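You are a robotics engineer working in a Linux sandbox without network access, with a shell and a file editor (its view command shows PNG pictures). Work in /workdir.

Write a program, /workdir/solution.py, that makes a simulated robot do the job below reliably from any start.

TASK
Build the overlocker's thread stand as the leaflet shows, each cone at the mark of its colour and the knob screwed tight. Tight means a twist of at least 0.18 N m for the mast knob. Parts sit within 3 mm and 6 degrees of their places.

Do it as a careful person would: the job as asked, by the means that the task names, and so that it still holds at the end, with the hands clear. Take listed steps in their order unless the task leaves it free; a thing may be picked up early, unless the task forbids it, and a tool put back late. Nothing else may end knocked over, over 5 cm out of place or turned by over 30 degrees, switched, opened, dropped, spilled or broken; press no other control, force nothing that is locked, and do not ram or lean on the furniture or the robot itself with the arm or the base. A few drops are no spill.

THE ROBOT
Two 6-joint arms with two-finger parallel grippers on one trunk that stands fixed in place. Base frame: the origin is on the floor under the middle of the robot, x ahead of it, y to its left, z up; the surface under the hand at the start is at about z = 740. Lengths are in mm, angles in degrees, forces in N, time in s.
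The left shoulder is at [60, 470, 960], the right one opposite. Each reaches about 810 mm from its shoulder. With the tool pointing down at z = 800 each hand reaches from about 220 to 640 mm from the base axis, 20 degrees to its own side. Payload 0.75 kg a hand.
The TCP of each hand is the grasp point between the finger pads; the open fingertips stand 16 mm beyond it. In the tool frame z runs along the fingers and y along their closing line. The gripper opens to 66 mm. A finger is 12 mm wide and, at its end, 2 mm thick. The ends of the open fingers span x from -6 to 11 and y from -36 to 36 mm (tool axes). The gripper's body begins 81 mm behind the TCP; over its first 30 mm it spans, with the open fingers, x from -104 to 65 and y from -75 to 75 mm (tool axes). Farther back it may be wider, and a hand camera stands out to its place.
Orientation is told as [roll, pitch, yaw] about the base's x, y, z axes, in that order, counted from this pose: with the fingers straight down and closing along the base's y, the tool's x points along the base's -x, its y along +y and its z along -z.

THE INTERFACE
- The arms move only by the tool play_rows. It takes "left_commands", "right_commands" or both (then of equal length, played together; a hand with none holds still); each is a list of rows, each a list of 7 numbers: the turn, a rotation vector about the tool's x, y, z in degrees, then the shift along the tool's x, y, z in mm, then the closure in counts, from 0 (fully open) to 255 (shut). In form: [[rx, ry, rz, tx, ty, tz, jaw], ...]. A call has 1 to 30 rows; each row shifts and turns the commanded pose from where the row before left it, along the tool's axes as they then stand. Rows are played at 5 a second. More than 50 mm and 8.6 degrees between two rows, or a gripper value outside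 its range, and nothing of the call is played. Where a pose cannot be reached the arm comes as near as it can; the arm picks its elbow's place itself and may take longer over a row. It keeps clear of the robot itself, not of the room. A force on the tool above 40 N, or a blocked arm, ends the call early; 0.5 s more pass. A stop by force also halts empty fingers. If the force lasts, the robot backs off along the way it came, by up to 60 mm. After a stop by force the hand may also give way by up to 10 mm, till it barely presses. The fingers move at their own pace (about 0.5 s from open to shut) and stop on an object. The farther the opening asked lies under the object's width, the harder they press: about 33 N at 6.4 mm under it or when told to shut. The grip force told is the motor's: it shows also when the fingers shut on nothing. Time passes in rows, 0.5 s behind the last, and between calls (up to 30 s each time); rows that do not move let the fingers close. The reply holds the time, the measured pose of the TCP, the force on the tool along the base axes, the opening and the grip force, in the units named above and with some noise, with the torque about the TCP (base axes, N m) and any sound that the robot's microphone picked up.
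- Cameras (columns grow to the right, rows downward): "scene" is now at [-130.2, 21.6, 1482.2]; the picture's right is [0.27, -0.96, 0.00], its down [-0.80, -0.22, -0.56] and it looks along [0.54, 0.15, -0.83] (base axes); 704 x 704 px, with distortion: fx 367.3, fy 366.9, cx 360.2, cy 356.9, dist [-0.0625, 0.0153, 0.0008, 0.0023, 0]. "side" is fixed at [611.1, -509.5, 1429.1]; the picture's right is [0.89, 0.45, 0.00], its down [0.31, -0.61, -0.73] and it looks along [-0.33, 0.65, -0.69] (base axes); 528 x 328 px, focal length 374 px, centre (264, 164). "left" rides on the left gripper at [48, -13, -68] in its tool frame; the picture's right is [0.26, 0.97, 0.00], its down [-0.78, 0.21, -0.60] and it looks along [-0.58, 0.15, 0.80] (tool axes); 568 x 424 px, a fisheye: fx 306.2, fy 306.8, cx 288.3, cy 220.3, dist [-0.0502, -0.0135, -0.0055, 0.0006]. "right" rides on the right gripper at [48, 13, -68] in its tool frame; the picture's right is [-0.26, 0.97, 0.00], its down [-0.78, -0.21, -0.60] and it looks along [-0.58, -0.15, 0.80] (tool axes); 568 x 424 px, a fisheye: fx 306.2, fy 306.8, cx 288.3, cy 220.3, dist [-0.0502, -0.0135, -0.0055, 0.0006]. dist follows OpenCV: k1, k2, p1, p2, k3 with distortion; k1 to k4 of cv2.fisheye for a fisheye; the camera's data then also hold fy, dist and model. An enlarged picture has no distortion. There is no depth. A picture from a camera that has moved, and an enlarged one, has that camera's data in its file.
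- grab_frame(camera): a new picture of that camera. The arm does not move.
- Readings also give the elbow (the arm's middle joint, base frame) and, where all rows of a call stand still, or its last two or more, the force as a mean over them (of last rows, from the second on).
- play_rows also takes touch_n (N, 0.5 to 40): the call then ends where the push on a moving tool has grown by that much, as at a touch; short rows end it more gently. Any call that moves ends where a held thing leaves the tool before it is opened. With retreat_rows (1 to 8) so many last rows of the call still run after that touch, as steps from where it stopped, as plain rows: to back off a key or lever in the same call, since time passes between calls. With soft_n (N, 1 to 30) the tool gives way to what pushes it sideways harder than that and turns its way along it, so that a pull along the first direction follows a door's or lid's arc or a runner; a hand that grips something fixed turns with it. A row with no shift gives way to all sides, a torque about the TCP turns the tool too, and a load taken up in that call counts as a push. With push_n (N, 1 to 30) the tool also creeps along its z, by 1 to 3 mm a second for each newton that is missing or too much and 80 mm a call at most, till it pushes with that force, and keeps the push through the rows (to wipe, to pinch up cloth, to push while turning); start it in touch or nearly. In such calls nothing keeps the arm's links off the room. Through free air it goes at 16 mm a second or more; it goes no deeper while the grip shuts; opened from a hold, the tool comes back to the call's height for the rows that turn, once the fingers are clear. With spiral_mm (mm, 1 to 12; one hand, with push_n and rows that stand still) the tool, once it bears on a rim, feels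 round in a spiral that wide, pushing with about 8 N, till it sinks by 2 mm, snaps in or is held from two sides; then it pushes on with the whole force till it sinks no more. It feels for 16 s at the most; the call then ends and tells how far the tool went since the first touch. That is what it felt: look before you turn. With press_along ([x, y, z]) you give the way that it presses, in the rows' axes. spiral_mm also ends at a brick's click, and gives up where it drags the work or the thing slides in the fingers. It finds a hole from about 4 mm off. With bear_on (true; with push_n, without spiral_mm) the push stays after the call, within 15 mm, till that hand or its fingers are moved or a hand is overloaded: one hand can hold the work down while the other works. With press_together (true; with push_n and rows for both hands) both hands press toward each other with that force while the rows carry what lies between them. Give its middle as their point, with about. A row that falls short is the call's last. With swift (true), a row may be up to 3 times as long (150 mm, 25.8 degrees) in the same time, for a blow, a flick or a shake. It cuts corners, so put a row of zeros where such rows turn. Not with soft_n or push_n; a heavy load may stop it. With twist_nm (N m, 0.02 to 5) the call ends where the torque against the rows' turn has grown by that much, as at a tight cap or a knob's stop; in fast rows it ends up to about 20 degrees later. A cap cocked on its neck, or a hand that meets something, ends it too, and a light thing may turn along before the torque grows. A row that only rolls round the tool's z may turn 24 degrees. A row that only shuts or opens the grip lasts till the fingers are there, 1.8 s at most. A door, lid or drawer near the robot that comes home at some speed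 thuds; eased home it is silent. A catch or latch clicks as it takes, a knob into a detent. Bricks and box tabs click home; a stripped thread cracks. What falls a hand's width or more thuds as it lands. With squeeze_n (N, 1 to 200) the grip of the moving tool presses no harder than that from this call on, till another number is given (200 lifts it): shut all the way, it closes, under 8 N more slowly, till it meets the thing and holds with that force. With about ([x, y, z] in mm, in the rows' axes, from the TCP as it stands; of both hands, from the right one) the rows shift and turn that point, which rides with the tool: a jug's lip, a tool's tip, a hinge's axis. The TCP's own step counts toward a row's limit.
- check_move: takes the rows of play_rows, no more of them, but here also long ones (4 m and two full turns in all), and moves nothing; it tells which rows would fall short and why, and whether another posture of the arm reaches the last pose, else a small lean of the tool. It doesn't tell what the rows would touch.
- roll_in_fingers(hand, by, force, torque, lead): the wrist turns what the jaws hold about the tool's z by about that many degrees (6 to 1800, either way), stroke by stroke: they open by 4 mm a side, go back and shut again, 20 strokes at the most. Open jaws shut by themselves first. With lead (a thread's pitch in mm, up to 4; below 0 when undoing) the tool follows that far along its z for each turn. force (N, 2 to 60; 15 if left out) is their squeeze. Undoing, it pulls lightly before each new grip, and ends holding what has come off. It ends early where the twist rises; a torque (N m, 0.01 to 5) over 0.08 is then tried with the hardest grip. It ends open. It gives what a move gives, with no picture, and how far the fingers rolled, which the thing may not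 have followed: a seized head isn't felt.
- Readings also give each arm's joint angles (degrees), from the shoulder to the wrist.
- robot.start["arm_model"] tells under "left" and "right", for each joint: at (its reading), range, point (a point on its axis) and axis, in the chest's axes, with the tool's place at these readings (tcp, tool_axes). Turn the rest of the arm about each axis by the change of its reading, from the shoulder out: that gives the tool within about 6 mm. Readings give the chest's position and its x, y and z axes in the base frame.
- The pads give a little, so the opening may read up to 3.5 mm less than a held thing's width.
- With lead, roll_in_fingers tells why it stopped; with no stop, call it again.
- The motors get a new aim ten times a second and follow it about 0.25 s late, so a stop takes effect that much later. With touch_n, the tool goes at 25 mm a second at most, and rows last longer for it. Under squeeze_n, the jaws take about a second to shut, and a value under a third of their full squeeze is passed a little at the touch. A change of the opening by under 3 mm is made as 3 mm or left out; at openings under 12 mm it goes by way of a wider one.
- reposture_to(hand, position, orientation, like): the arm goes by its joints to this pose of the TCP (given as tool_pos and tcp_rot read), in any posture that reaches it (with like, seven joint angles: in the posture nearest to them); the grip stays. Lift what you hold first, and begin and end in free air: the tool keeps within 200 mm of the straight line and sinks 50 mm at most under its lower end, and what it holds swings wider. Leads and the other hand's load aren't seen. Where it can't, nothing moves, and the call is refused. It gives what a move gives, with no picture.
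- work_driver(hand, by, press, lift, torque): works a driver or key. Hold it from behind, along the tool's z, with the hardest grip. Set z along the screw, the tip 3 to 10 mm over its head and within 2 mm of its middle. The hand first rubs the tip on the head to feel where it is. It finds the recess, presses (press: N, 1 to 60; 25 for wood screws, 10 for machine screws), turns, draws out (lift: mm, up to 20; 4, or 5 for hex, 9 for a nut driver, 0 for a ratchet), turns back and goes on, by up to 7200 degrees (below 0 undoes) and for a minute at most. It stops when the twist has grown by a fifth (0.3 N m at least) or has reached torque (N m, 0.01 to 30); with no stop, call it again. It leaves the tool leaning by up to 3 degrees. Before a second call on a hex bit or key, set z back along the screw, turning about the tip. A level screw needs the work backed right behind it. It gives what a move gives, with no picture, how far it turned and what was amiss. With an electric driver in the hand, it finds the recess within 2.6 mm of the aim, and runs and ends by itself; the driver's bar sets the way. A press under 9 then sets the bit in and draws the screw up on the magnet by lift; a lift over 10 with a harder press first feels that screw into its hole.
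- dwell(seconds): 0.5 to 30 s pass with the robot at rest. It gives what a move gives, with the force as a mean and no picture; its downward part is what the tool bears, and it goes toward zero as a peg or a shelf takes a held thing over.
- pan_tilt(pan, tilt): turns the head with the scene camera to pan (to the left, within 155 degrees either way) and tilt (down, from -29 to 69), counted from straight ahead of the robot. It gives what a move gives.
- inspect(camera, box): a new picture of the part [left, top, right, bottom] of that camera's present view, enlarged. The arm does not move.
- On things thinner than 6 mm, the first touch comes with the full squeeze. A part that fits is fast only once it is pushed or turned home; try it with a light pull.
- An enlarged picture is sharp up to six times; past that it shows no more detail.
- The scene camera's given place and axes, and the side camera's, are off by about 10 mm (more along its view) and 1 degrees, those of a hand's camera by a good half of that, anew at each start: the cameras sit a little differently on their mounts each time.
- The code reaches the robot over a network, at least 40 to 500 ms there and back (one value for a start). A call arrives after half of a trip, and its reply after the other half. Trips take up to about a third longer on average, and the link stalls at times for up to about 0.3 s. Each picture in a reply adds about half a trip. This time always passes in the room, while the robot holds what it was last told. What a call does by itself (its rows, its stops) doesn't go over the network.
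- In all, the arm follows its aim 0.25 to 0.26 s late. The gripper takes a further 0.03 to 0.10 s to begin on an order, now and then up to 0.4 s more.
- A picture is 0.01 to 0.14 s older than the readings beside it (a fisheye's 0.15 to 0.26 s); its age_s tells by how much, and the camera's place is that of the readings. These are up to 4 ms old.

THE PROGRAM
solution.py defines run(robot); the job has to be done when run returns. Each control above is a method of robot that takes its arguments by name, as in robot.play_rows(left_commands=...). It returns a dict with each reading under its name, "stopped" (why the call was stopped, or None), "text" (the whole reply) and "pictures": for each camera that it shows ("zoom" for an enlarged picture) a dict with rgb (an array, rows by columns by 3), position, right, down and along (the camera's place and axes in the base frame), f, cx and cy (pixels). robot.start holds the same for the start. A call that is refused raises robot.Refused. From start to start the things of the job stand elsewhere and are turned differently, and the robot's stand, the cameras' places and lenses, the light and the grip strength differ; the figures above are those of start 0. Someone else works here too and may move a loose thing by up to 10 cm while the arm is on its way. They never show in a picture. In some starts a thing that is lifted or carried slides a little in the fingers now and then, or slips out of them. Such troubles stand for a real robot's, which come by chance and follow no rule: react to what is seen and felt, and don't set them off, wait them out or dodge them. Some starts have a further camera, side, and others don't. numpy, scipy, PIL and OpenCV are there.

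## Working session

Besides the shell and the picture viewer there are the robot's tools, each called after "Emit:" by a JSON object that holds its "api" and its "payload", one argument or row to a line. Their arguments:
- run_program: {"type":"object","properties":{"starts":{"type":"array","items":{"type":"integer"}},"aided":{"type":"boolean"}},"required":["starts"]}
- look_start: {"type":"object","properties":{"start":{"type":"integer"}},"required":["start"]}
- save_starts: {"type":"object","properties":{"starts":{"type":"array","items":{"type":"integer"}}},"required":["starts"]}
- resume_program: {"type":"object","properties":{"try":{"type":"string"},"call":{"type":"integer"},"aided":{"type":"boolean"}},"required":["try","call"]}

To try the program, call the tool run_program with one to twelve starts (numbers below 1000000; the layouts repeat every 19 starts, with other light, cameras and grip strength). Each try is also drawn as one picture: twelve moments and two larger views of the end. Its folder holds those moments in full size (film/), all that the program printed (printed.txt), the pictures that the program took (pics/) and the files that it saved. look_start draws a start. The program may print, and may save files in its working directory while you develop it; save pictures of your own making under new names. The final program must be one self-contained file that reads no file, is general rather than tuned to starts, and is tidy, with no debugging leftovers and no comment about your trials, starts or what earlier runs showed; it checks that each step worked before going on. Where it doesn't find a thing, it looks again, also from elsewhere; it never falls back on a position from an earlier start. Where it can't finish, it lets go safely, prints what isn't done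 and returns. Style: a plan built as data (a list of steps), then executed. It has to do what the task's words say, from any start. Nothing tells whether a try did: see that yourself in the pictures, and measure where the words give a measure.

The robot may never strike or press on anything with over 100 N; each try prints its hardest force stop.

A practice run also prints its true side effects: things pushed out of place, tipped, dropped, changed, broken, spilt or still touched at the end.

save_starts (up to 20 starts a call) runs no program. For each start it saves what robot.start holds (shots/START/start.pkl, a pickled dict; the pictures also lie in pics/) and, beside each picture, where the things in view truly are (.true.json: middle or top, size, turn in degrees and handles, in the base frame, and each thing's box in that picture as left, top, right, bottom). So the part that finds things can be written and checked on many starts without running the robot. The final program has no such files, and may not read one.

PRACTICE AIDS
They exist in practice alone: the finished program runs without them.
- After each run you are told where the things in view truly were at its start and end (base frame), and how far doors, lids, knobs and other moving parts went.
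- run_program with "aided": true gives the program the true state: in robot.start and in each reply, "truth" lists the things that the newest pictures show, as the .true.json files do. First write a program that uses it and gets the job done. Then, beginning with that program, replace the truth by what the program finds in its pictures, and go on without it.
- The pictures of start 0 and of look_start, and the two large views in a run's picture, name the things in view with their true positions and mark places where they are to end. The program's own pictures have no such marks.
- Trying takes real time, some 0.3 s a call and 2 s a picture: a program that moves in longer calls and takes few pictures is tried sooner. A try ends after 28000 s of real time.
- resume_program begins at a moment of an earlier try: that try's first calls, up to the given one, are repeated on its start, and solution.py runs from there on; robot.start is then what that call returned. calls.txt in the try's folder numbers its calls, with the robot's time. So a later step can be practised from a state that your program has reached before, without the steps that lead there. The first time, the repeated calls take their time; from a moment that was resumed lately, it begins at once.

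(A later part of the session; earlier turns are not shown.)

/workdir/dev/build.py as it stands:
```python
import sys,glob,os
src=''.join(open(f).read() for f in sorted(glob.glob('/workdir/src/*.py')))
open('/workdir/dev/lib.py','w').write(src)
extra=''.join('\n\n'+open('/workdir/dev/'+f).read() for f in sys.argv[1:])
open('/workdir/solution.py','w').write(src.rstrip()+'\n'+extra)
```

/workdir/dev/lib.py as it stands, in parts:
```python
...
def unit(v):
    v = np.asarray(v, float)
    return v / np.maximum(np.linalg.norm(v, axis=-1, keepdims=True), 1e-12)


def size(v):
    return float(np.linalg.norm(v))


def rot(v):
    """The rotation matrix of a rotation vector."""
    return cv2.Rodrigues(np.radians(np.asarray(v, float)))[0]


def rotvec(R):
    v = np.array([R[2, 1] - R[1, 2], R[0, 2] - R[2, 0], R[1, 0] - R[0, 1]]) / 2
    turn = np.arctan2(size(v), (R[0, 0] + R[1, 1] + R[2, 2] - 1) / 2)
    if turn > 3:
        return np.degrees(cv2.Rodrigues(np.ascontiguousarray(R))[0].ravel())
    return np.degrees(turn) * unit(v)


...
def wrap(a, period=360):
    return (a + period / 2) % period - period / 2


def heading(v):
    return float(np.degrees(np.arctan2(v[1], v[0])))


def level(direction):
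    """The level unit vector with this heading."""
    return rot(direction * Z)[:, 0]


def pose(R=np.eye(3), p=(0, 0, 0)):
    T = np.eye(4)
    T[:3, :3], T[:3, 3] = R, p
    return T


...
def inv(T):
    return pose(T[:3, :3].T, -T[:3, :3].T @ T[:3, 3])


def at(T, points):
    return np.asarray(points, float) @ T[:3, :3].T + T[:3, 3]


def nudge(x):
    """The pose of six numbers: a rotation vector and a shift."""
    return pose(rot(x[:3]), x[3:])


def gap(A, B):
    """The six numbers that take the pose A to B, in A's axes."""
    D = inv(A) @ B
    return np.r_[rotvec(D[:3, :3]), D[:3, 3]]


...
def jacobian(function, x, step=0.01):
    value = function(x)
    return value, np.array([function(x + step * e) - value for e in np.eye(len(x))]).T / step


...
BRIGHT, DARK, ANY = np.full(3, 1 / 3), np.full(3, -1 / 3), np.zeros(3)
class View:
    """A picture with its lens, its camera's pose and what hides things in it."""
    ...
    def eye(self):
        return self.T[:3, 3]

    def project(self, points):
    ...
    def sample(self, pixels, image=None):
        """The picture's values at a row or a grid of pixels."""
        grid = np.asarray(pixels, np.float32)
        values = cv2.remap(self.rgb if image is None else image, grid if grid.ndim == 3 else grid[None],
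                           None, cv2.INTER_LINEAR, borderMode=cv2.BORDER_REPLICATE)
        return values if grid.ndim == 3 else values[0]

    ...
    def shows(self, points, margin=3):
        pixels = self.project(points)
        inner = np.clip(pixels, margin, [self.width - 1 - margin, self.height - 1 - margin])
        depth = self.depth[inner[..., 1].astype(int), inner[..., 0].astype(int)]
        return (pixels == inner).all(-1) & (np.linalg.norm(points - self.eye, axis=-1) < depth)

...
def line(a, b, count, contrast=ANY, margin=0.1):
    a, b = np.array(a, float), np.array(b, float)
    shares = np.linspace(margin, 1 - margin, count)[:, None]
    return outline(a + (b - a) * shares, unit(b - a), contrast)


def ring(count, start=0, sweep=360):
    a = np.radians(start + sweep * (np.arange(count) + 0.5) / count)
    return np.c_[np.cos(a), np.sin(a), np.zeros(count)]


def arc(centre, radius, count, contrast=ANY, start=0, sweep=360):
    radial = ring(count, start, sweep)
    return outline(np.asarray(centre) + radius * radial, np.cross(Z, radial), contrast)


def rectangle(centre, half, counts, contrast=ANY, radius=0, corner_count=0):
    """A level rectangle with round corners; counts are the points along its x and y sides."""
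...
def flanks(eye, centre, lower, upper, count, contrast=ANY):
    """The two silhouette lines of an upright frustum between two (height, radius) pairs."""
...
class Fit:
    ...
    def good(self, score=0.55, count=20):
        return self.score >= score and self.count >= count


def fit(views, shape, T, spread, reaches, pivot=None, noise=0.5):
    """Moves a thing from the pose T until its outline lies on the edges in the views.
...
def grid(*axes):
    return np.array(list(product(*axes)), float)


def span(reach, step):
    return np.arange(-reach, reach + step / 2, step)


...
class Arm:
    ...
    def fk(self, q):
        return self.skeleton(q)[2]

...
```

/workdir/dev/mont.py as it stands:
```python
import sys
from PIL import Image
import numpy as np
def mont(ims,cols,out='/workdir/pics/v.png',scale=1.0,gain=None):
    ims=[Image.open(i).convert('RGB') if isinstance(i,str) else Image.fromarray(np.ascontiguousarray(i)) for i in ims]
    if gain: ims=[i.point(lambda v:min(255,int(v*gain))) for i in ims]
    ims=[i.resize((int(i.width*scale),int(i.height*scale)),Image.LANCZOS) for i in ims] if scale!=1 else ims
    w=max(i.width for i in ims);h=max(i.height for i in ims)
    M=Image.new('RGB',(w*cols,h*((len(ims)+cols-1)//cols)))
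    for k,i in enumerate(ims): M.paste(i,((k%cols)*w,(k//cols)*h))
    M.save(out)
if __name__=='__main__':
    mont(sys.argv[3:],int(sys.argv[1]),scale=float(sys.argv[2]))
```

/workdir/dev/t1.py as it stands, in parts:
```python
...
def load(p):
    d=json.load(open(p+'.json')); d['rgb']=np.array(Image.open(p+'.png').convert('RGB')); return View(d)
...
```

```bash
cd /workdir/src; cat > c_shapes.py <<'EOF'
# ---------------------------------------------------------------- shapes

# The stand's frame lies in the middle of its base's top, with the colour marks towards -x.
SPINDLES = (123.0, 48.0, -48.0, -123.0)
SPINDLE_TOP, SOCKET_TOP, MARK_X = 72.0, 30.0, -36.7
BOARD_TOP, TABLE_TOP = -12.0, -21.0
BOARD_CENTRE, BOARD_HALF = np.array([-65.0, 0.0, BOARD_TOP]), (160.0, 390.0)
STAND_HEIGHT = 761.0
HUES = {"yellow": 48, "green": 122, "red": 0, "blue": 222}
TINTS = {"yellow": np.array([0.5, 0.3, -0.8]), "green": np.array([-0.45, 0.8, -0.35]),
         "red": np.array([0.8, -0.4, -0.4]), "blue": np.array([-0.6, -0.2, 0.8])}


def stand_outline(eye, colours, bare=SPINDLES):
    """The marks, the socket, the bare spindles and the far edges of the base and the board."""
    pieces = [rectangle(SOCKET_TOP * Z, (6.4, 6.4), (5, 5), DARK),
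              rectangle(SOCKET_TOP * Z, (11.4, 11.4), (4, 4), BRIGHT)]
    for y, colour in zip(SPINDLES, colours):
        contrast = TINTS[colour] + DARK if colour else ANY
        pieces.append(rectangle(np.array([MARK_X, y, 0]), (4.7, 15.35), (0, 6), contrast, 4.7, 2))
    pieces += [flanks(eye, y * Y, (15, 2.9), (SPINDLE_TOP - 3, 2.9), 5) for y in bare]
    for rim in (rectangle(np.zeros(3), (46.6, 161.2), (8, 30), BRIGHT, 14.2, 3),
                rectangle(BOARD_CENTRE, BOARD_HALF, (12, 24), np.array([-0.7, -0.3, 0]))):
        inward = np.cross(Z, rim[:, 3:6])
        pieces.append(rim[(unit(eye - rim[:, :3]) * inward).sum(1) > -0.03])
    return np.vstack(pieces)


def finger_outline(width):
    pieces = []
    for side in (1, -1):
        edge = np.array([[14.1, 14.8, -14], [8.5, 0.3, 16], [-1.5, -0.1, 15], [-15.8, 4.0, -24]])
        edge = ((edge + width / 2 * Y) * [1, side, 1])[::side]
        pieces += [line(a, b, count, DARK, margin)
                   for a, b, count, margin in zip(edge, edge[1:], (10, 5, 10), (0.12, 0.25, 0.12))]
    return np.vstack(pieces)


class Lathe:
    """A round part. Its profile runs from foot to top as (height, radius, contrast of the face above)."""

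    round = True

    def __init__(self, foot, profile, bores):
        self.levels = np.array([row[:2] for row in profile], float)
        self.paints = [foot] + [row[2] for row in profile]
        self.bores = bores
        self.height, self.radius = self.levels.max(0)
        rise, growth = np.diff(self.levels, axis=0).T
        self.slopes = np.vstack([[0, -1], unit(np.c_[rise, -growth]), [0, 1]])
        heights = np.linspace(0, self.height, int(self.height / 9) + 2)
        self.hull = np.vstack([r * ring(24) + z * Z for z, r in self.levels])
        self.skin = np.vstack([self.radius_at(z) * ring(24) + z * Z for z in heights])

    def radius_at(self, z):
        return np.interp(z, *self.levels.T)

    def distance(self, points):
        r, z = np.hypot(points[..., 0], points[..., 1]), points[..., 2]
        return box_distance(np.stack([r - self.radius_at(z), np.abs(z - self.height / 2) - self.height / 2], -1))

    def outline(self, eye):
        pieces = []
        for k, (z, r) in enumerate(self.levels):
            rows = arc(z * Z, r, int(r * 1.5) + 12)
            sight = unit(eye - rows[:, :3])
            radial = np.cross(rows[:, 3:6], Z)
            below, above = [((a * radial + b * Z) * sight).sum(1) for a, b in self.slopes[k:k + 2]]
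            rows[:, 6:] = np.outer(above > 0, self.paints[k + 1]) - np.outer(below > 0, self.paints[k])
            crease = (above > 0) & (below > 0)
            keep = (np.maximum(above, below) > 0.08) & (~crease | rows[:, 6:].any(1))
            pieces.append(rows[keep & (np.minimum(np.abs(above), np.abs(below)) > 0.05)])
        for lower, upper, paint in zip(self.levels, self.levels[1:], self.paints[1:]):
            if upper[0] - lower[0] > 15:
                pieces.append(flanks(eye, np.zeros(3), lower, upper, int((upper[0] - lower[0]) / 4), paint))
        for z, facing, (radius, contrast) in zip((0, self.height), (-1, 1), self.bores):
            if facing * unit(eye - z * Z)[2] > 0.2:
                pieces.append(arc(z * Z, radius, int(radius) + 12, facing * contrast))
        return np.vstack(pieces)


class Prism:
    """A part made of boxes (centre, half sizes) with details drawn on its top."""

    round = False

    def __init__(self, boxes, paint, details=None):
        self.boxes, self.paint, self.details = np.array(boxes, float), paint, details
        self.hull = np.vstack([centre + half * grid(*[(-1, 1)] * 3) for centre, half in self.boxes])
        self.skin = np.vstack([centre + grid(*[np.linspace(-h, h, int(h / 4) + 2) for h in half])
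                               for centre, half in self.boxes])
        self.height = self.hull[:, 2].max()

    def distance(self, points):
        return np.min([box_distance(np.abs(points - centre) - half) for centre, half in self.boxes], axis=0)

    def outline(self, eye):
        centre, half = self.boxes[0]
        pieces = [self.details(eye)] if self.details else []
        faces = [sign * axis for axis in np.eye(3) for sign in (1, -1)]
        facing = [unit(eye - centre - half * face) @ face for face in faces]
        for (a, seen), (b, other) in product(zip(faces, facing), repeat=2):
            along = np.cross(a, b)
            if along.any() and seen > 0.06 and (other < 0 or 0.1 < other < seen and not self.paint.any()):
                middle, reach = centre + half * (a + b), half * along
                pieces.append(line(middle - reach, middle + reach, int(size(reach) / 5) + 4, self.paint, 0.06))
        return np.vstack(pieces)


def box_distance(beyond):
    return np.linalg.norm(np.maximum(beyond, 0), axis=-1) + np.minimum(beyond.max(-1), 0)


def cone_shape(colour):
    tint = TINTS[colour]
    return Lathe(ANY, [(0, 27.5, ANY), (7, 27.5, tint), (88, 19.5, tint), (95, 13, ANY), (105, 11.5, BRIGHT)],
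                 [(25, DARK), (9.5, DARK)])


def bar_details(eye):
    eyelets = [arc(y * Y + 12 * Z, r, 12, contrast) for y in SPINDLES for r, contrast in ((5.5, BRIGHT), (2.7, DARK))]
    return np.vstack(eyelets + [rectangle(12 * Z, (4.6, 4.6), (4, 4))])


PAD = Lathe(DARK, [(0, 27, DARK), (9, 27, DARK)], [(4, DARK), (4, DARK)])
INSERT = Lathe(ANY, [(0, 21, ANY), (40, 16, BRIGHT)], [(3.7, DARK), (3.7, DARK)])
KNOB = Lathe(TINTS["red"], [(0, 9, TINTS["red"]), (8, 14.5, TINTS["red"]), (20, 14.5, TINTS["red"])],
             [(3, DARK), (0, ANY)])
CONES = {colour: cone_shape(colour) for colour in HUES}
MAST = Prism([((0, 0, 95), (6, 6, 95)), ((0, 0, 201.5), (4, 4, 11.5))], ANY)
BAR = Prism([((0, 0, 6), (10, 135, 6))], DARK, bar_details)


EOF
cat > e_calib.py <<'EOF'
# ---------------------------------------------------------------- calibration

def top_view(view, z, corner, shape, step, image=None):
    """The picture as it lies on the level z, and the places of its cells."""
    cells = np.moveaxis(np.mgrid[:shape[0], :shape[1]], 0, -1) * step + corner
    places = np.concatenate([cells, np.full(cells.shape[:2] + (1,), z)], -1)
    return view.sample(view.project(places), image), places


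def hue_and_chroma(rgb):
    hsv = cv2.cvtColor(np.asarray(rgb, np.float32).reshape(1, -1, 3), cv2.COLOR_RGB2HSV)[0]
    return hsv[:, 0].reshape(rgb.shape[:-1]), hsv[:, 1].reshape(rgb.shape[:-1])


def white_of(view, stand):
    """The colour that the stand's white base has in this picture."""
    points = at(stand, grid((-20, 35), span(140, 10), (0,)))
    points = points[view.shows(points)]
    return np.percentile(view.sample(view.project(points)), 65, axis=0) if len(points) > 8 else None


def find_stand(view):
    """The stand's pose and the colours of its marks, from its row of four marks; or None."""
    picture, places = top_view(view, STAND_HEIGHT, np.array([150, -500]), (300, 600), 2.0)
    chroma = hue_and_chroma(picture / np.median(picture, axis=(0, 1)))[1] * view.shows(places)
    marked = cv2.GaussianBlur(cv2.morphologyEx(chroma, cv2.MORPH_TOPHAT, np.ones((11, 11))), (0, 0), 2)
    marked *= cv2.GaussianBlur(picture.mean(2), (0, 0), 7)
    options = []
    for yaw in range(-90, 90, 2):
        moves = [np.c_[np.eye(2), -y / 2 * level(yaw + 90)[1::-1]] for y in SPINDLES]
        merit = np.min([cv2.warpAffine(marked, move, marked.shape[::-1]) for move in moves], axis=0)
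        options.append((merit.max(), yaw, places.reshape(-1, 3)[merit.argmax()]))
    _, yaw, middle = max(options, key=lambda option: option[0])
    found = []
    for turn in (yaw, yaw + 180):
        T = pose(rot(turn * Z), middle - MARK_X * level(turn))
        white = white_of(view, T)
        if white is None:
            continue
        hues = hue_and_chroma(view.sample(view.project(at(T, grid((MARK_X,), SPINDLES, (0,))))) / white)[0]
        colours = [min(HUES, key=lambda name: abs(wrap(hue - HUES[name]))) for hue in hues]
        result = fit([view], lambda eye: stand_outline(eye, colours), T, (1.5, 1.5, 3, 8, 8, 15), (6, 4, 3, 2))
        if result.good(0.45) and len(set(colours)) == 4:
            found.append((result.score, result.T, colours))
    return max(found, key=lambda option: option[0])[1:] if found else None


class Calibration:
    """Finds the stand's pose, the arms' joint offsets and the hand cameras' mounts together."""

    SPREAD = np.r_[2, 15, 15, 4, np.tile([0.7, 0.7, 1, 2, 2, 4, 0.6, 0.6, 0.6, 6, 6, 6], 2)]
    WOBBLE = np.diag(np.square([0.08, 0.08, 0.08, 0.25, 0.25, 0.25]))

    def __init__(self, arms, seen):
        self.arms = arms
        self.guess = pose(rot(heading(seen[:, 0]) * Z), [*seen[:2, 3], STAND_HEIGHT])
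        self.stand = self.guess
        self.x = np.zeros(len(self.SPREAD))
        self.sightings = []

    def unpack(self, x):
        return self.guess @ nudge(np.r_[0, 0, x[:4]]), x[4:10], x[10:]

    def columns(self, arm):
        first = 4 + 12 * self.arms.index(arm)
        return np.r_[:4, first:first + 12]

    def add(self, arm, q, camera, information):
        """Takes in a camera pose measured against the stand, or against the fingers if q is None."""
        weight = np.linalg.solve(np.eye(6) + information @ self.WOBBLE, information)
        self.sightings.append((arm, q, camera, weight))
        del self.sightings[24:-16]
        for _ in range(4):
            normal, slope = np.diag(1 / self.SPREAD ** 2), self.x / self.SPREAD ** 2
            for sighting in self.sightings:
                columns = self.columns(sighting[0])
                miss, J = jacobian(lambda x: self.miss(x, *sighting[:3]), self.x[columns])
                weight = sighting[3] / (1 + miss @ sighting[3] @ miss / 40)
                normal[np.ix_(columns, columns)] += J.T @ weight @ J
                slope[columns] += J.T @ weight @ miss
            step = np.linalg.solve(normal, slope)
            self.x = self.x - step
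            if np.abs(step).max() < 0.1:
                break
        for each in self.arms:
            self.stand, each.offsets, mount = self.unpack(self.x[self.columns(each)])
            each.mount = each.told_mount @ nudge(mount)

    def miss(self, x, arm, q, camera):
        stand, offsets, mount = self.unpack(x)
        mount = arm.told_mount @ nudge(mount)
        return gap(camera, mount if q is None else inv(stand) @ arm.fk(q + offsets) @ mount)


EOF
cd ../dev; python3 build.py; cat > dv.py <<'EOF'
from lib import *
import pickle,types,json,glob
from mont import mont
from PIL import Image
np.set_printoptions(linewidth=200,suppress=True,precision=2)
def loadpic(p):
    d=json.load(open(p+'.json')); d['rgb']=np.array(Image.open(p+'.png').convert('RGB')); return d
def draw(v,items,z=2,crop=None,gain=1.0):
    im=cv2.resize(np.clip(v.rgb*gain,0,255).astype(np.uint8),None,fx=z,fy=z,interpolation=cv2.INTER_CUBIC); U=[]
    for shape,T in items:
        P=at(T,shape(at(inv(T),v.eye))[:,:3]); ok=v.shows(P)
        for u,o in zip(v.project(P),ok):
            u=((u+.5)*z-.5).round().astype(int)
            if np.abs(u).max()<3000: cv2.circle(im,tuple(map(int,u)),1,(255,0,255) if o else (0,255,255),-1); U.append(u)
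    if crop and U:
        U=np.array(U); lo=np.clip(U.min(0)-crop,0,None); hi=U.max(0)+crop; im=im[lo[1]:hi[1],lo[0]:hi[0]]
    return im
def truth(st):
    T={}
    for f in glob.glob(f'/workdir/shots/{st%19}/pics/*.true.json'):
        for t in json.load(open(f))['things']: T[(t['name'],tuple(t['centre']))]=t
    return list(T.values())
def true_stand(st):
    b=[t for t in truth(st) if 'bar' in t['name']][0]['centre']; return np.array([b[0]+177,b[1],761.])
EOF
cat > t5.py <<'EOF'
from dv import *
for st in range(19):
    s=pickle.load(open(f'../shots/{st}/start.pkl','rb')); v=View(s['pictures']['scene']); r=find_stand(v)
    print(st,r and ((r[0][:3,3]-true_stand(st)),rotvec(r[0][:3,:3]),[c[0] for c in r[1]]))
EOF
time python3 t5.py
```

```text
0 (array([6.8 , 4.17, 8.65]), array([-0.62, -0.11,  0.3 ]), ['y', 'g', 'r', 'b'])
1 (array([ -1.14,   1.59, -11.17]), array([ 0.31,  1.15, -0.25]), ['y', 'g', 'r', 'b'])
2 (array([-3.95,  7.91,  2.9 ]), array([ 0.47,  1.06, -0.67]), ['y', 'g', 'r', 'b'])
3 (array([  8.67,  -6.2 , -19.35]), array([-0.94,  0.62,  0.11]), ['y', 'g', 'r', 'b'])
4 (array([ -4.58,  -7.29, -11.94]), array([ 0.22,  1.94, -0.83]), ['y', 'g', 'r', 'b'])
5 (array([  9.76, -11.63,  18.47]), array([-0.78, -0.56, -0.48]), ['y', 'g', 'r', 'b'])
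6 (array([ 2.11, 28.26,  2.45]), array([0.56, 0.63, 0.98]), ['y', 'g', 'r', 'b'])
7 (array([-2.57,  0.33, 15.77]), array([ 0.17,  0.13, -0.45]), ['y', 'g', 'r', 'b'])
8 (array([-2.26,  1.52,  1.9 ]), array([-0.8 ,  1.06, -0.16]), ['y', 'g', 'r', 'b'])
9 (array([ 3.27, -9.11, 10.81]), array([ 0.33,  0.24, -0.03]), ['y', 'g', 'r', 'b'])
10 None
11 (array([ 10.27, -10.  ,  -9.98]), array([-0.72,  0.5 , -0.34]), ['y', 'g', 'r', 'b'])
12 (array([ 8.52, 15.52, -4.32]), array([-0.25,  0.77,  0.33]), ['y', 'g', 'r', 'b'])
13 (array([27.87, 14.27,  6.62]), array([-0.61, -0.64, -0.33]), ['y', 'g', 'r', 'b'])
14 (array([15.92,  9.59, -5.78]), array([0.3 , 0.98, 0.32]), ['y', 'g', 'r', 'b'])
15 (array([  5.39, -11.96, -19.19]), array([-0.76,  0.84, -0.61]), ['y', 'g', 'r', 'b'])
16 (array([  1.84, -18.54,  10.28]), array([-1.56,  0.19, -0.85]), ['y', 'g', 'r', 'b'])
17 (array([ 8.46, -0.85, -1.24]), array([ 0.8 ,  1.04, -0.98]), ['y', 'g', 'r', 'b'])
18 (array([ -6.09,   5.17, -11.92]), array([-0.37,  1.54,  0.18]), ['y', 'g', 'r', 'b'])
real	0m5.062s
user	0m6.702s
sys	0m1.134s
```

```bash
cd /workdir; ls; ls dev src runs; cat src/a_geom.py src/b_vision.py
```

```text
dev
pics
runs
shots
solution.py
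src
start0
dev:
__pycache__
ba.py
bagn.py
build.py
dv.py
explore1.py
explore2.py
explore3.py
fing.py
fr.py
kin0.py
lib.py
mont.py
poses0.pkl
t1.py
t2.py
t3.py
t4.py
t5.py
v0.py

runs:
002_start0
003_start0
004_start10
004_start6
004_start9

src:
a_geom.py
b_vision.py
c_shapes.py
d_arm.py
e_calib.py
"""Builds the overlocker's thread stand: pads, inserts, cones, mast, guide bar, knob.

Lengths are in mm, angles in degrees, poses are 4 x 4 matrices. The arms and cameras are
first calibrated on the stand itself; every part is then measured by fitting its outline
to the edges in the pictures, on the table, in the hand and in its place.
"""
from dataclasses import dataclass, field
from itertools import product

import cv2
import numpy as np

X, Y, Z = np.eye(3)


# ---------------------------------------------------------------- geometry

def unit(v):
    v = np.asarray(v, float)
    return v / np.maximum(np.linalg.norm(v, axis=-1, keepdims=True), 1e-12)


def size(v):
    return float(np.linalg.norm(v))


def rot(v):
    """The rotation matrix of a rotation vector."""
    return cv2.Rodrigues(np.radians(np.asarray(v, float)))[0]


def rotvec(R):
    v = np.array([R[2, 1] - R[1, 2], R[0, 2] - R[2, 0], R[1, 0] - R[0, 1]]) / 2
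    turn = np.arctan2(size(v), (R[0, 0] + R[1, 1] + R[2, 2] - 1) / 2)
    if turn > 3:
        return np.degrees(cv2.Rodrigues(np.ascontiguousarray(R))[0].ravel())
    return np.degrees(turn) * unit(v)


def angle(a, b):
    return float(np.degrees(np.arccos(np.clip(unit(a) @ unit(b), -1, 1))))


def swing(a, b):
    """The least rotation that takes the direction a to b."""
    return rot(unit(np.cross(a, b) + 1e-9 * X) * angle(a, b))


def wrap(a, period=360):
    return (a + period / 2) % period - period / 2


def heading(v):
    return float(np.degrees(np.arctan2(v[1], v[0])))


def level(direction):
    """The level unit vector with this heading."""
    return rot(direction * Z)[:, 0]


def pose(R=np.eye(3), p=(0, 0, 0)):
    T = np.eye(4)
    T[:3, :3], T[:3, 3] = R, p
    return T


def shift(p):
    return pose(p=p)


def inv(T):
    return pose(T[:3, :3].T, -T[:3, :3].T @ T[:3, 3])


def at(T, points):
    return np.asarray(points, float) @ T[:3, :3].T + T[:3, 3]


def nudge(x):
    """The pose of six numbers: a rotation vector and a shift."""
    return pose(rot(x[:3]), x[3:])


def gap(A, B):
    """The six numbers that take the pose A to B, in A's axes."""
    D = inv(A) @ B
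    return np.r_[rotvec(D[:3, :3]), D[:3, 3]]


def between(A, B, share):
    return A @ nudge(gap(A, B) * share)


def turned(T, R, centre):
    """The pose T turned by R about a point."""
    return pose(R, centre - R @ centre) @ T


def jacobian(function, x, step=0.01):
    value = function(x)
    return value, np.array([function(x + step * e) - value for e in np.eye(len(x))]).T / step


# ---------------------------------------------------------------- pictures

BRIGHT, DARK, ANY = np.full(3, 1 / 3), np.full(3, -1 / 3), np.zeros(3)


class View:
    """A picture with its lens, its camera's pose and what hides things in it."""

    def __init__(self, picture, T=None):
        self.rgb = cv2.GaussianBlur(np.asarray(picture["rgb"], np.float32), (0, 0), 0.7)
        self.height, self.width = self.rgb.shape[:2]
        axes = np.array([picture["right"], picture["down"], picture["along"]], float).T
        self.told = pose(rot(rotvec(axes)), picture["position"])
        self.T = self.told if T is None else T
        self.f = np.array([picture["f"], picture.get("fy", picture["f"])], float)
        self.centre = np.array([picture["cx"], picture["cy"]], float) - 0.5
        self.k = np.array(picture.get("dist", np.zeros(5)), float)
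        self.fisheye = picture.get("model") == "fisheye"
        self.depth = np.full((self.height, self.width), np.inf, np.float32)
        if self.fisheye:
            v, u = np.mgrid[:self.height, :self.width]
            self.depth[np.hypot(u - self.centre[0], v - self.centre[1]) > 0.96 * self.f[0]] = 0

    @property
    def eye(self):
        return self.T[:3, 3]

    def project(self, points):
        x, y, z = np.moveaxis(at(inv(self.T), points), -1, 0)
        k = self.k
        if self.fisheye:
            r = np.maximum(np.hypot(x, y), 1e-9)
            t = np.minimum(np.arctan2(r, z), 1.4)
            gain = t * np.polyval([*k[::-1], 1], t * t) / r
            u, v = x * gain, y * gain
        else:
            x, y = np.clip([x, y] / np.maximum(z, 1e-3), -4, 4)
            r2 = x * x + y * y
            gain = 1 + r2 * (k[0] + r2 * (k[1] + r2 * k[4]))
            u = x * gain + 2 * k[2] * x * y + k[3] * (r2 + 2 * x * x)
            v = y * gain + 2 * k[3] * x * y + k[2] * (r2 + 2 * y * y)
        return np.stack([u, v], -1) * self.f + self.centre

    def rays(self, pixels):
        flat = (np.asarray(pixels, float).reshape(-1, 1, 2) - self.centre) / self.f
        undistort = cv2.fisheye.undistortPoints if self.fisheye else cv2.undistortPoints
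        flat = undistort(flat, np.eye(3), self.k)[:, 0]
        rays = unit(np.c_[flat, np.ones(len(flat))]) @ self.T[:3, :3].T
        return rays.reshape(np.shape(pixels)[:-1] + (3,))

    def on_level(self, pixels, z):
        rays = self.rays(pixels)
        return self.eye + rays * (z - self.eye[2]) / rays[..., 2:]

    def sample(self, pixels, image=None):
        """The picture's values at a row or a grid of pixels."""
        grid = np.asarray(pixels, np.float32)
        values = cv2.remap(self.rgb if image is None else image, grid if grid.ndim == 3 else grid[None],
                           None, cv2.INTER_LINEAR, borderMode=cv2.BORDER_REPLICATE)
        return values if grid.ndim == 3 else values[0]

    def silhouette(self, points):
        mask = np.zeros(self.depth.shape, np.uint8)
        pixels = np.clip(self.project(points), -9000, 9000).round().astype(np.int32)
        return cv2.fillConvexPoly(mask, cv2.convexHull(pixels), 1)

    def cover(self, points, distance=None, margin=3):
        """Notes that the hull of these points hides what lies behind it."""
        mask = cv2.dilate(self.silhouette(points), np.ones((2 * margin + 1,) * 2)) > 0
        distance = size(points.mean(0) - self.eye) if distance is None else distance
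        self.depth[mask] = np.minimum(self.depth[mask], distance)

    def shows(self, points, margin=3):
        pixels = self.project(points)
        inner = np.clip(pixels, margin, [self.width - 1 - margin, self.height - 1 - margin])
        depth = self.depth[inner[..., 1].astype(int), inner[..., 0].astype(int)]
        return (pixels == inner).all(-1) & (np.linalg.norm(points - self.eye, axis=-1) < depth)

    def normals(self, points, tangents):
        """Where outline points lie in the picture, and the direction to their left there."""
        pixels = self.project(points)
        along = unit(self.project(points + 0.2 * tangents) - pixels)
        return pixels, np.stack([along[..., 1], -along[..., 0]], -1)

    def edges(self, pixels, normals, contrast, reach):
        """The offset and the strength of the best edge within reach along each normal."""
        step = max(0.5, reach / 16)
        offsets = np.arange(-reach - 2 * step, reach + 2.1 * step, step)
        profile = self.sample(pixels[:, None] + normals[:, None] * offsets[None, :, None])
        slope = (profile[:, 2:] - profile[:, :-2]) / (2 * step)
        response = np.where(contrast.any(1)[:, None], np.einsum("nmc,nc->nm", slope, contrast),
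                            np.linalg.norm(slope, axis=2) / 1.7)
        before, here, after = response[:, :-2], response[:, 1:-1], response[:, 2:]
        offsets = offsets[2:-2]
        merit = np.sqrt(np.maximum(here, 0)) * np.exp(-0.5 * (offsets / reach) ** 2)
        merit *= (here >= before) & (here >= after)
        best = np.arange(len(pixels)), merit.argmax(1)
        bend = np.minimum(before[best] - 2 * here[best] + after[best], -1e-6)
        exact = offsets[best[1]] + step * np.clip(0.5 * (before[best] - after[best]) / bend, -1, 1)
        return exact, here[best] * (merit[best] > 0)


# An outline is an array with a row for each point: its place, its tangent, and the weights
# of red, green and blue by which the picture is brighter to its left than to its right.

def outline(points, tangents, contrast):
    return np.c_[points, np.broadcast_to(tangents, points.shape), np.broadcast_to(contrast, points.shape)]


def line(a, b, count, contrast=ANY, margin=0.1):
    a, b = np.array(a, float), np.array(b, float)
    shares = np.linspace(margin, 1 - margin, count)[:, None]
    return outline(a + (b - a) * shares, unit(b - a), contrast)


def ring(count, start=0, sweep=360):
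    a = np.radians(start + sweep * (np.arange(count) + 0.5) / count)
    return np.c_[np.cos(a), np.sin(a), np.zeros(count)]


def arc(centre, radius, count, contrast=ANY, start=0, sweep=360):
    radial = ring(count, start, sweep)
    return outline(np.asarray(centre) + radius * radial, np.cross(Z, radial), contrast)


def rectangle(centre, half, counts, contrast=ANY, radius=0, corner_count=0):
    """A level rectangle with round corners; counts are the points along its x and y sides."""
    pieces = []
    for quarter, signs in enumerate([(1, 1), (-1, 1), (-1, -1), (1, -1)]):
        corner = centre + np.r_[np.multiply(signs, np.subtract(half, radius)), 0]
        side = quarter % 2
        start = corner + radius * level(90 * quarter + 90)
        end = start + 2 * (half[side] - radius) * level(90 * quarter + 180)
        pieces += [line(start, end, counts[side], contrast),
                   arc(corner, radius, corner_count, contrast, 90 * quarter, 90)]
    return np.vstack(pieces)


def flanks(eye, centre, lower, upper, count, contrast=ANY):
    """The two silhouette lines of an upright frustum between two (height, radius) pairs."""
    (z0, r0), (z1, r1) = lower, upper
    e = eye - centre
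    cosine = (r0 + (r1 - r0) * (e[2] - z0) / (z1 - z0)) / max(size(e[:2]), 1e-6)
    if abs(cosine) >= 0.98:
        return np.zeros((0, 9))
    pieces = []
    for sign in (1, -1):
        radial = level(heading(e) + sign * np.degrees(np.arccos(cosine)))
        ends = [centre + r0 * radial + z0 * Z, centre + r1 * radial + z1 * Z]
        pieces.append(line(*ends[::sign], count, contrast))
    return np.vstack(pieces)


@dataclass
class Fit:
    T: np.ndarray
    score: float = 0.0
    count: int = 0
    information: np.ndarray = None

    def good(self, score=0.55, count=20):
        return self.score >= score and self.count >= count


def fit(views, shape, T, spread, reaches, pivot=None, noise=0.5):
    """Moves a thing from the pose T until its outline lies on the edges in the views.

    shape gives the outline for an eye in the thing's own frame. spread is how far the pose
    may be off (three turns, three shifts) in the axes of pivot, by default the thing's own.
    """
    pivot = T if pivot is None else pivot
    local = inv(pivot) @ T
    prior = np.diag(1 / np.square(spread))
    x, information, score, count = np.zeros(6), np.zeros((6, 6)), 0.0, 0
    for reach in reaches:
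        now, matches = pivot @ nudge(x) @ local, []
        for view in views:
            rows = shape(at(inv(now), view.eye))
            rows = rows[view.shows(at(now, rows[:, :3]))]
            if len(rows):
                pixels, normals = view.normals(at(now, rows[:, :3]), rows[:, 3:6] @ now[:3, :3].T)
                offsets, strength = view.edges(pixels, normals, rows[:, 6:], reach)
                weight = np.clip((strength - 1) / 6, 0, 1)
                matches.append((view, rows[:, :3], pixels + normals * offsets[:, None], normals, weight))
        if not matches:
            return Fit(T)
        weight = np.concatenate([match[4] for match in matches])

        def misses(x):
            moved = pivot @ nudge(x) @ local
            return np.concatenate([((view.project(at(moved, points)) - pixels) * normals).sum(1)
                                   for view, points, pixels, normals, _ in matches])

        miss, J = jacobian(misses, x)
        scale = max(noise, reach / 4)
        for _ in range(4):
            trust = weight / (1 + (miss / scale) ** 2) / (2 * scale) ** 2
            information = J.T @ (J * trust[:, None])
            step = -np.linalg.solve(information + prior, J.T @ (trust * miss) + prior @ x)
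            x, miss = x + step, miss + J @ step
        score, count = float(np.mean((np.abs(miss) < 2.5 * noise) & (weight > 0.1))), len(miss)
    return Fit(pivot @ nudge(x) @ local, score, count, information)


def best_shift(view, shape, T, shifts, blur=1.5):
    """Of the pose T moved by each of the shifts, the one whose outline meets most edges."""
    rows = shape(at(inv(T), view.eye))
    rows = rows[view.shows(at(T, rows[:, :3]))]
    if not len(rows):
        return T
    points = at(T, rows[:, :3])
    normals = view.normals(points, rows[:, 3:6] @ T[:3, :3].T)[1]
    pixels, smooth = view.project(points + shifts[:, None]), cv2.GaussianBlur(view.rgb, (0, 0), blur)
    slope = view.sample(pixels + blur * normals, smooth) - view.sample(pixels - blur * normals, smooth)
    response = np.where(rows[:, 6:].any(1), (slope * rows[:, 6:]).sum(2), np.linalg.norm(slope, axis=2) / 1.7)
    return shift(shifts[np.tanh(response / 20).sum(1).argmax()]) @ T


def grid(*axes):
    return np.array(list(product(*axes)), float)


def span(reach, step):
    return np.arange(-reach, reach + step / 2, step)
```

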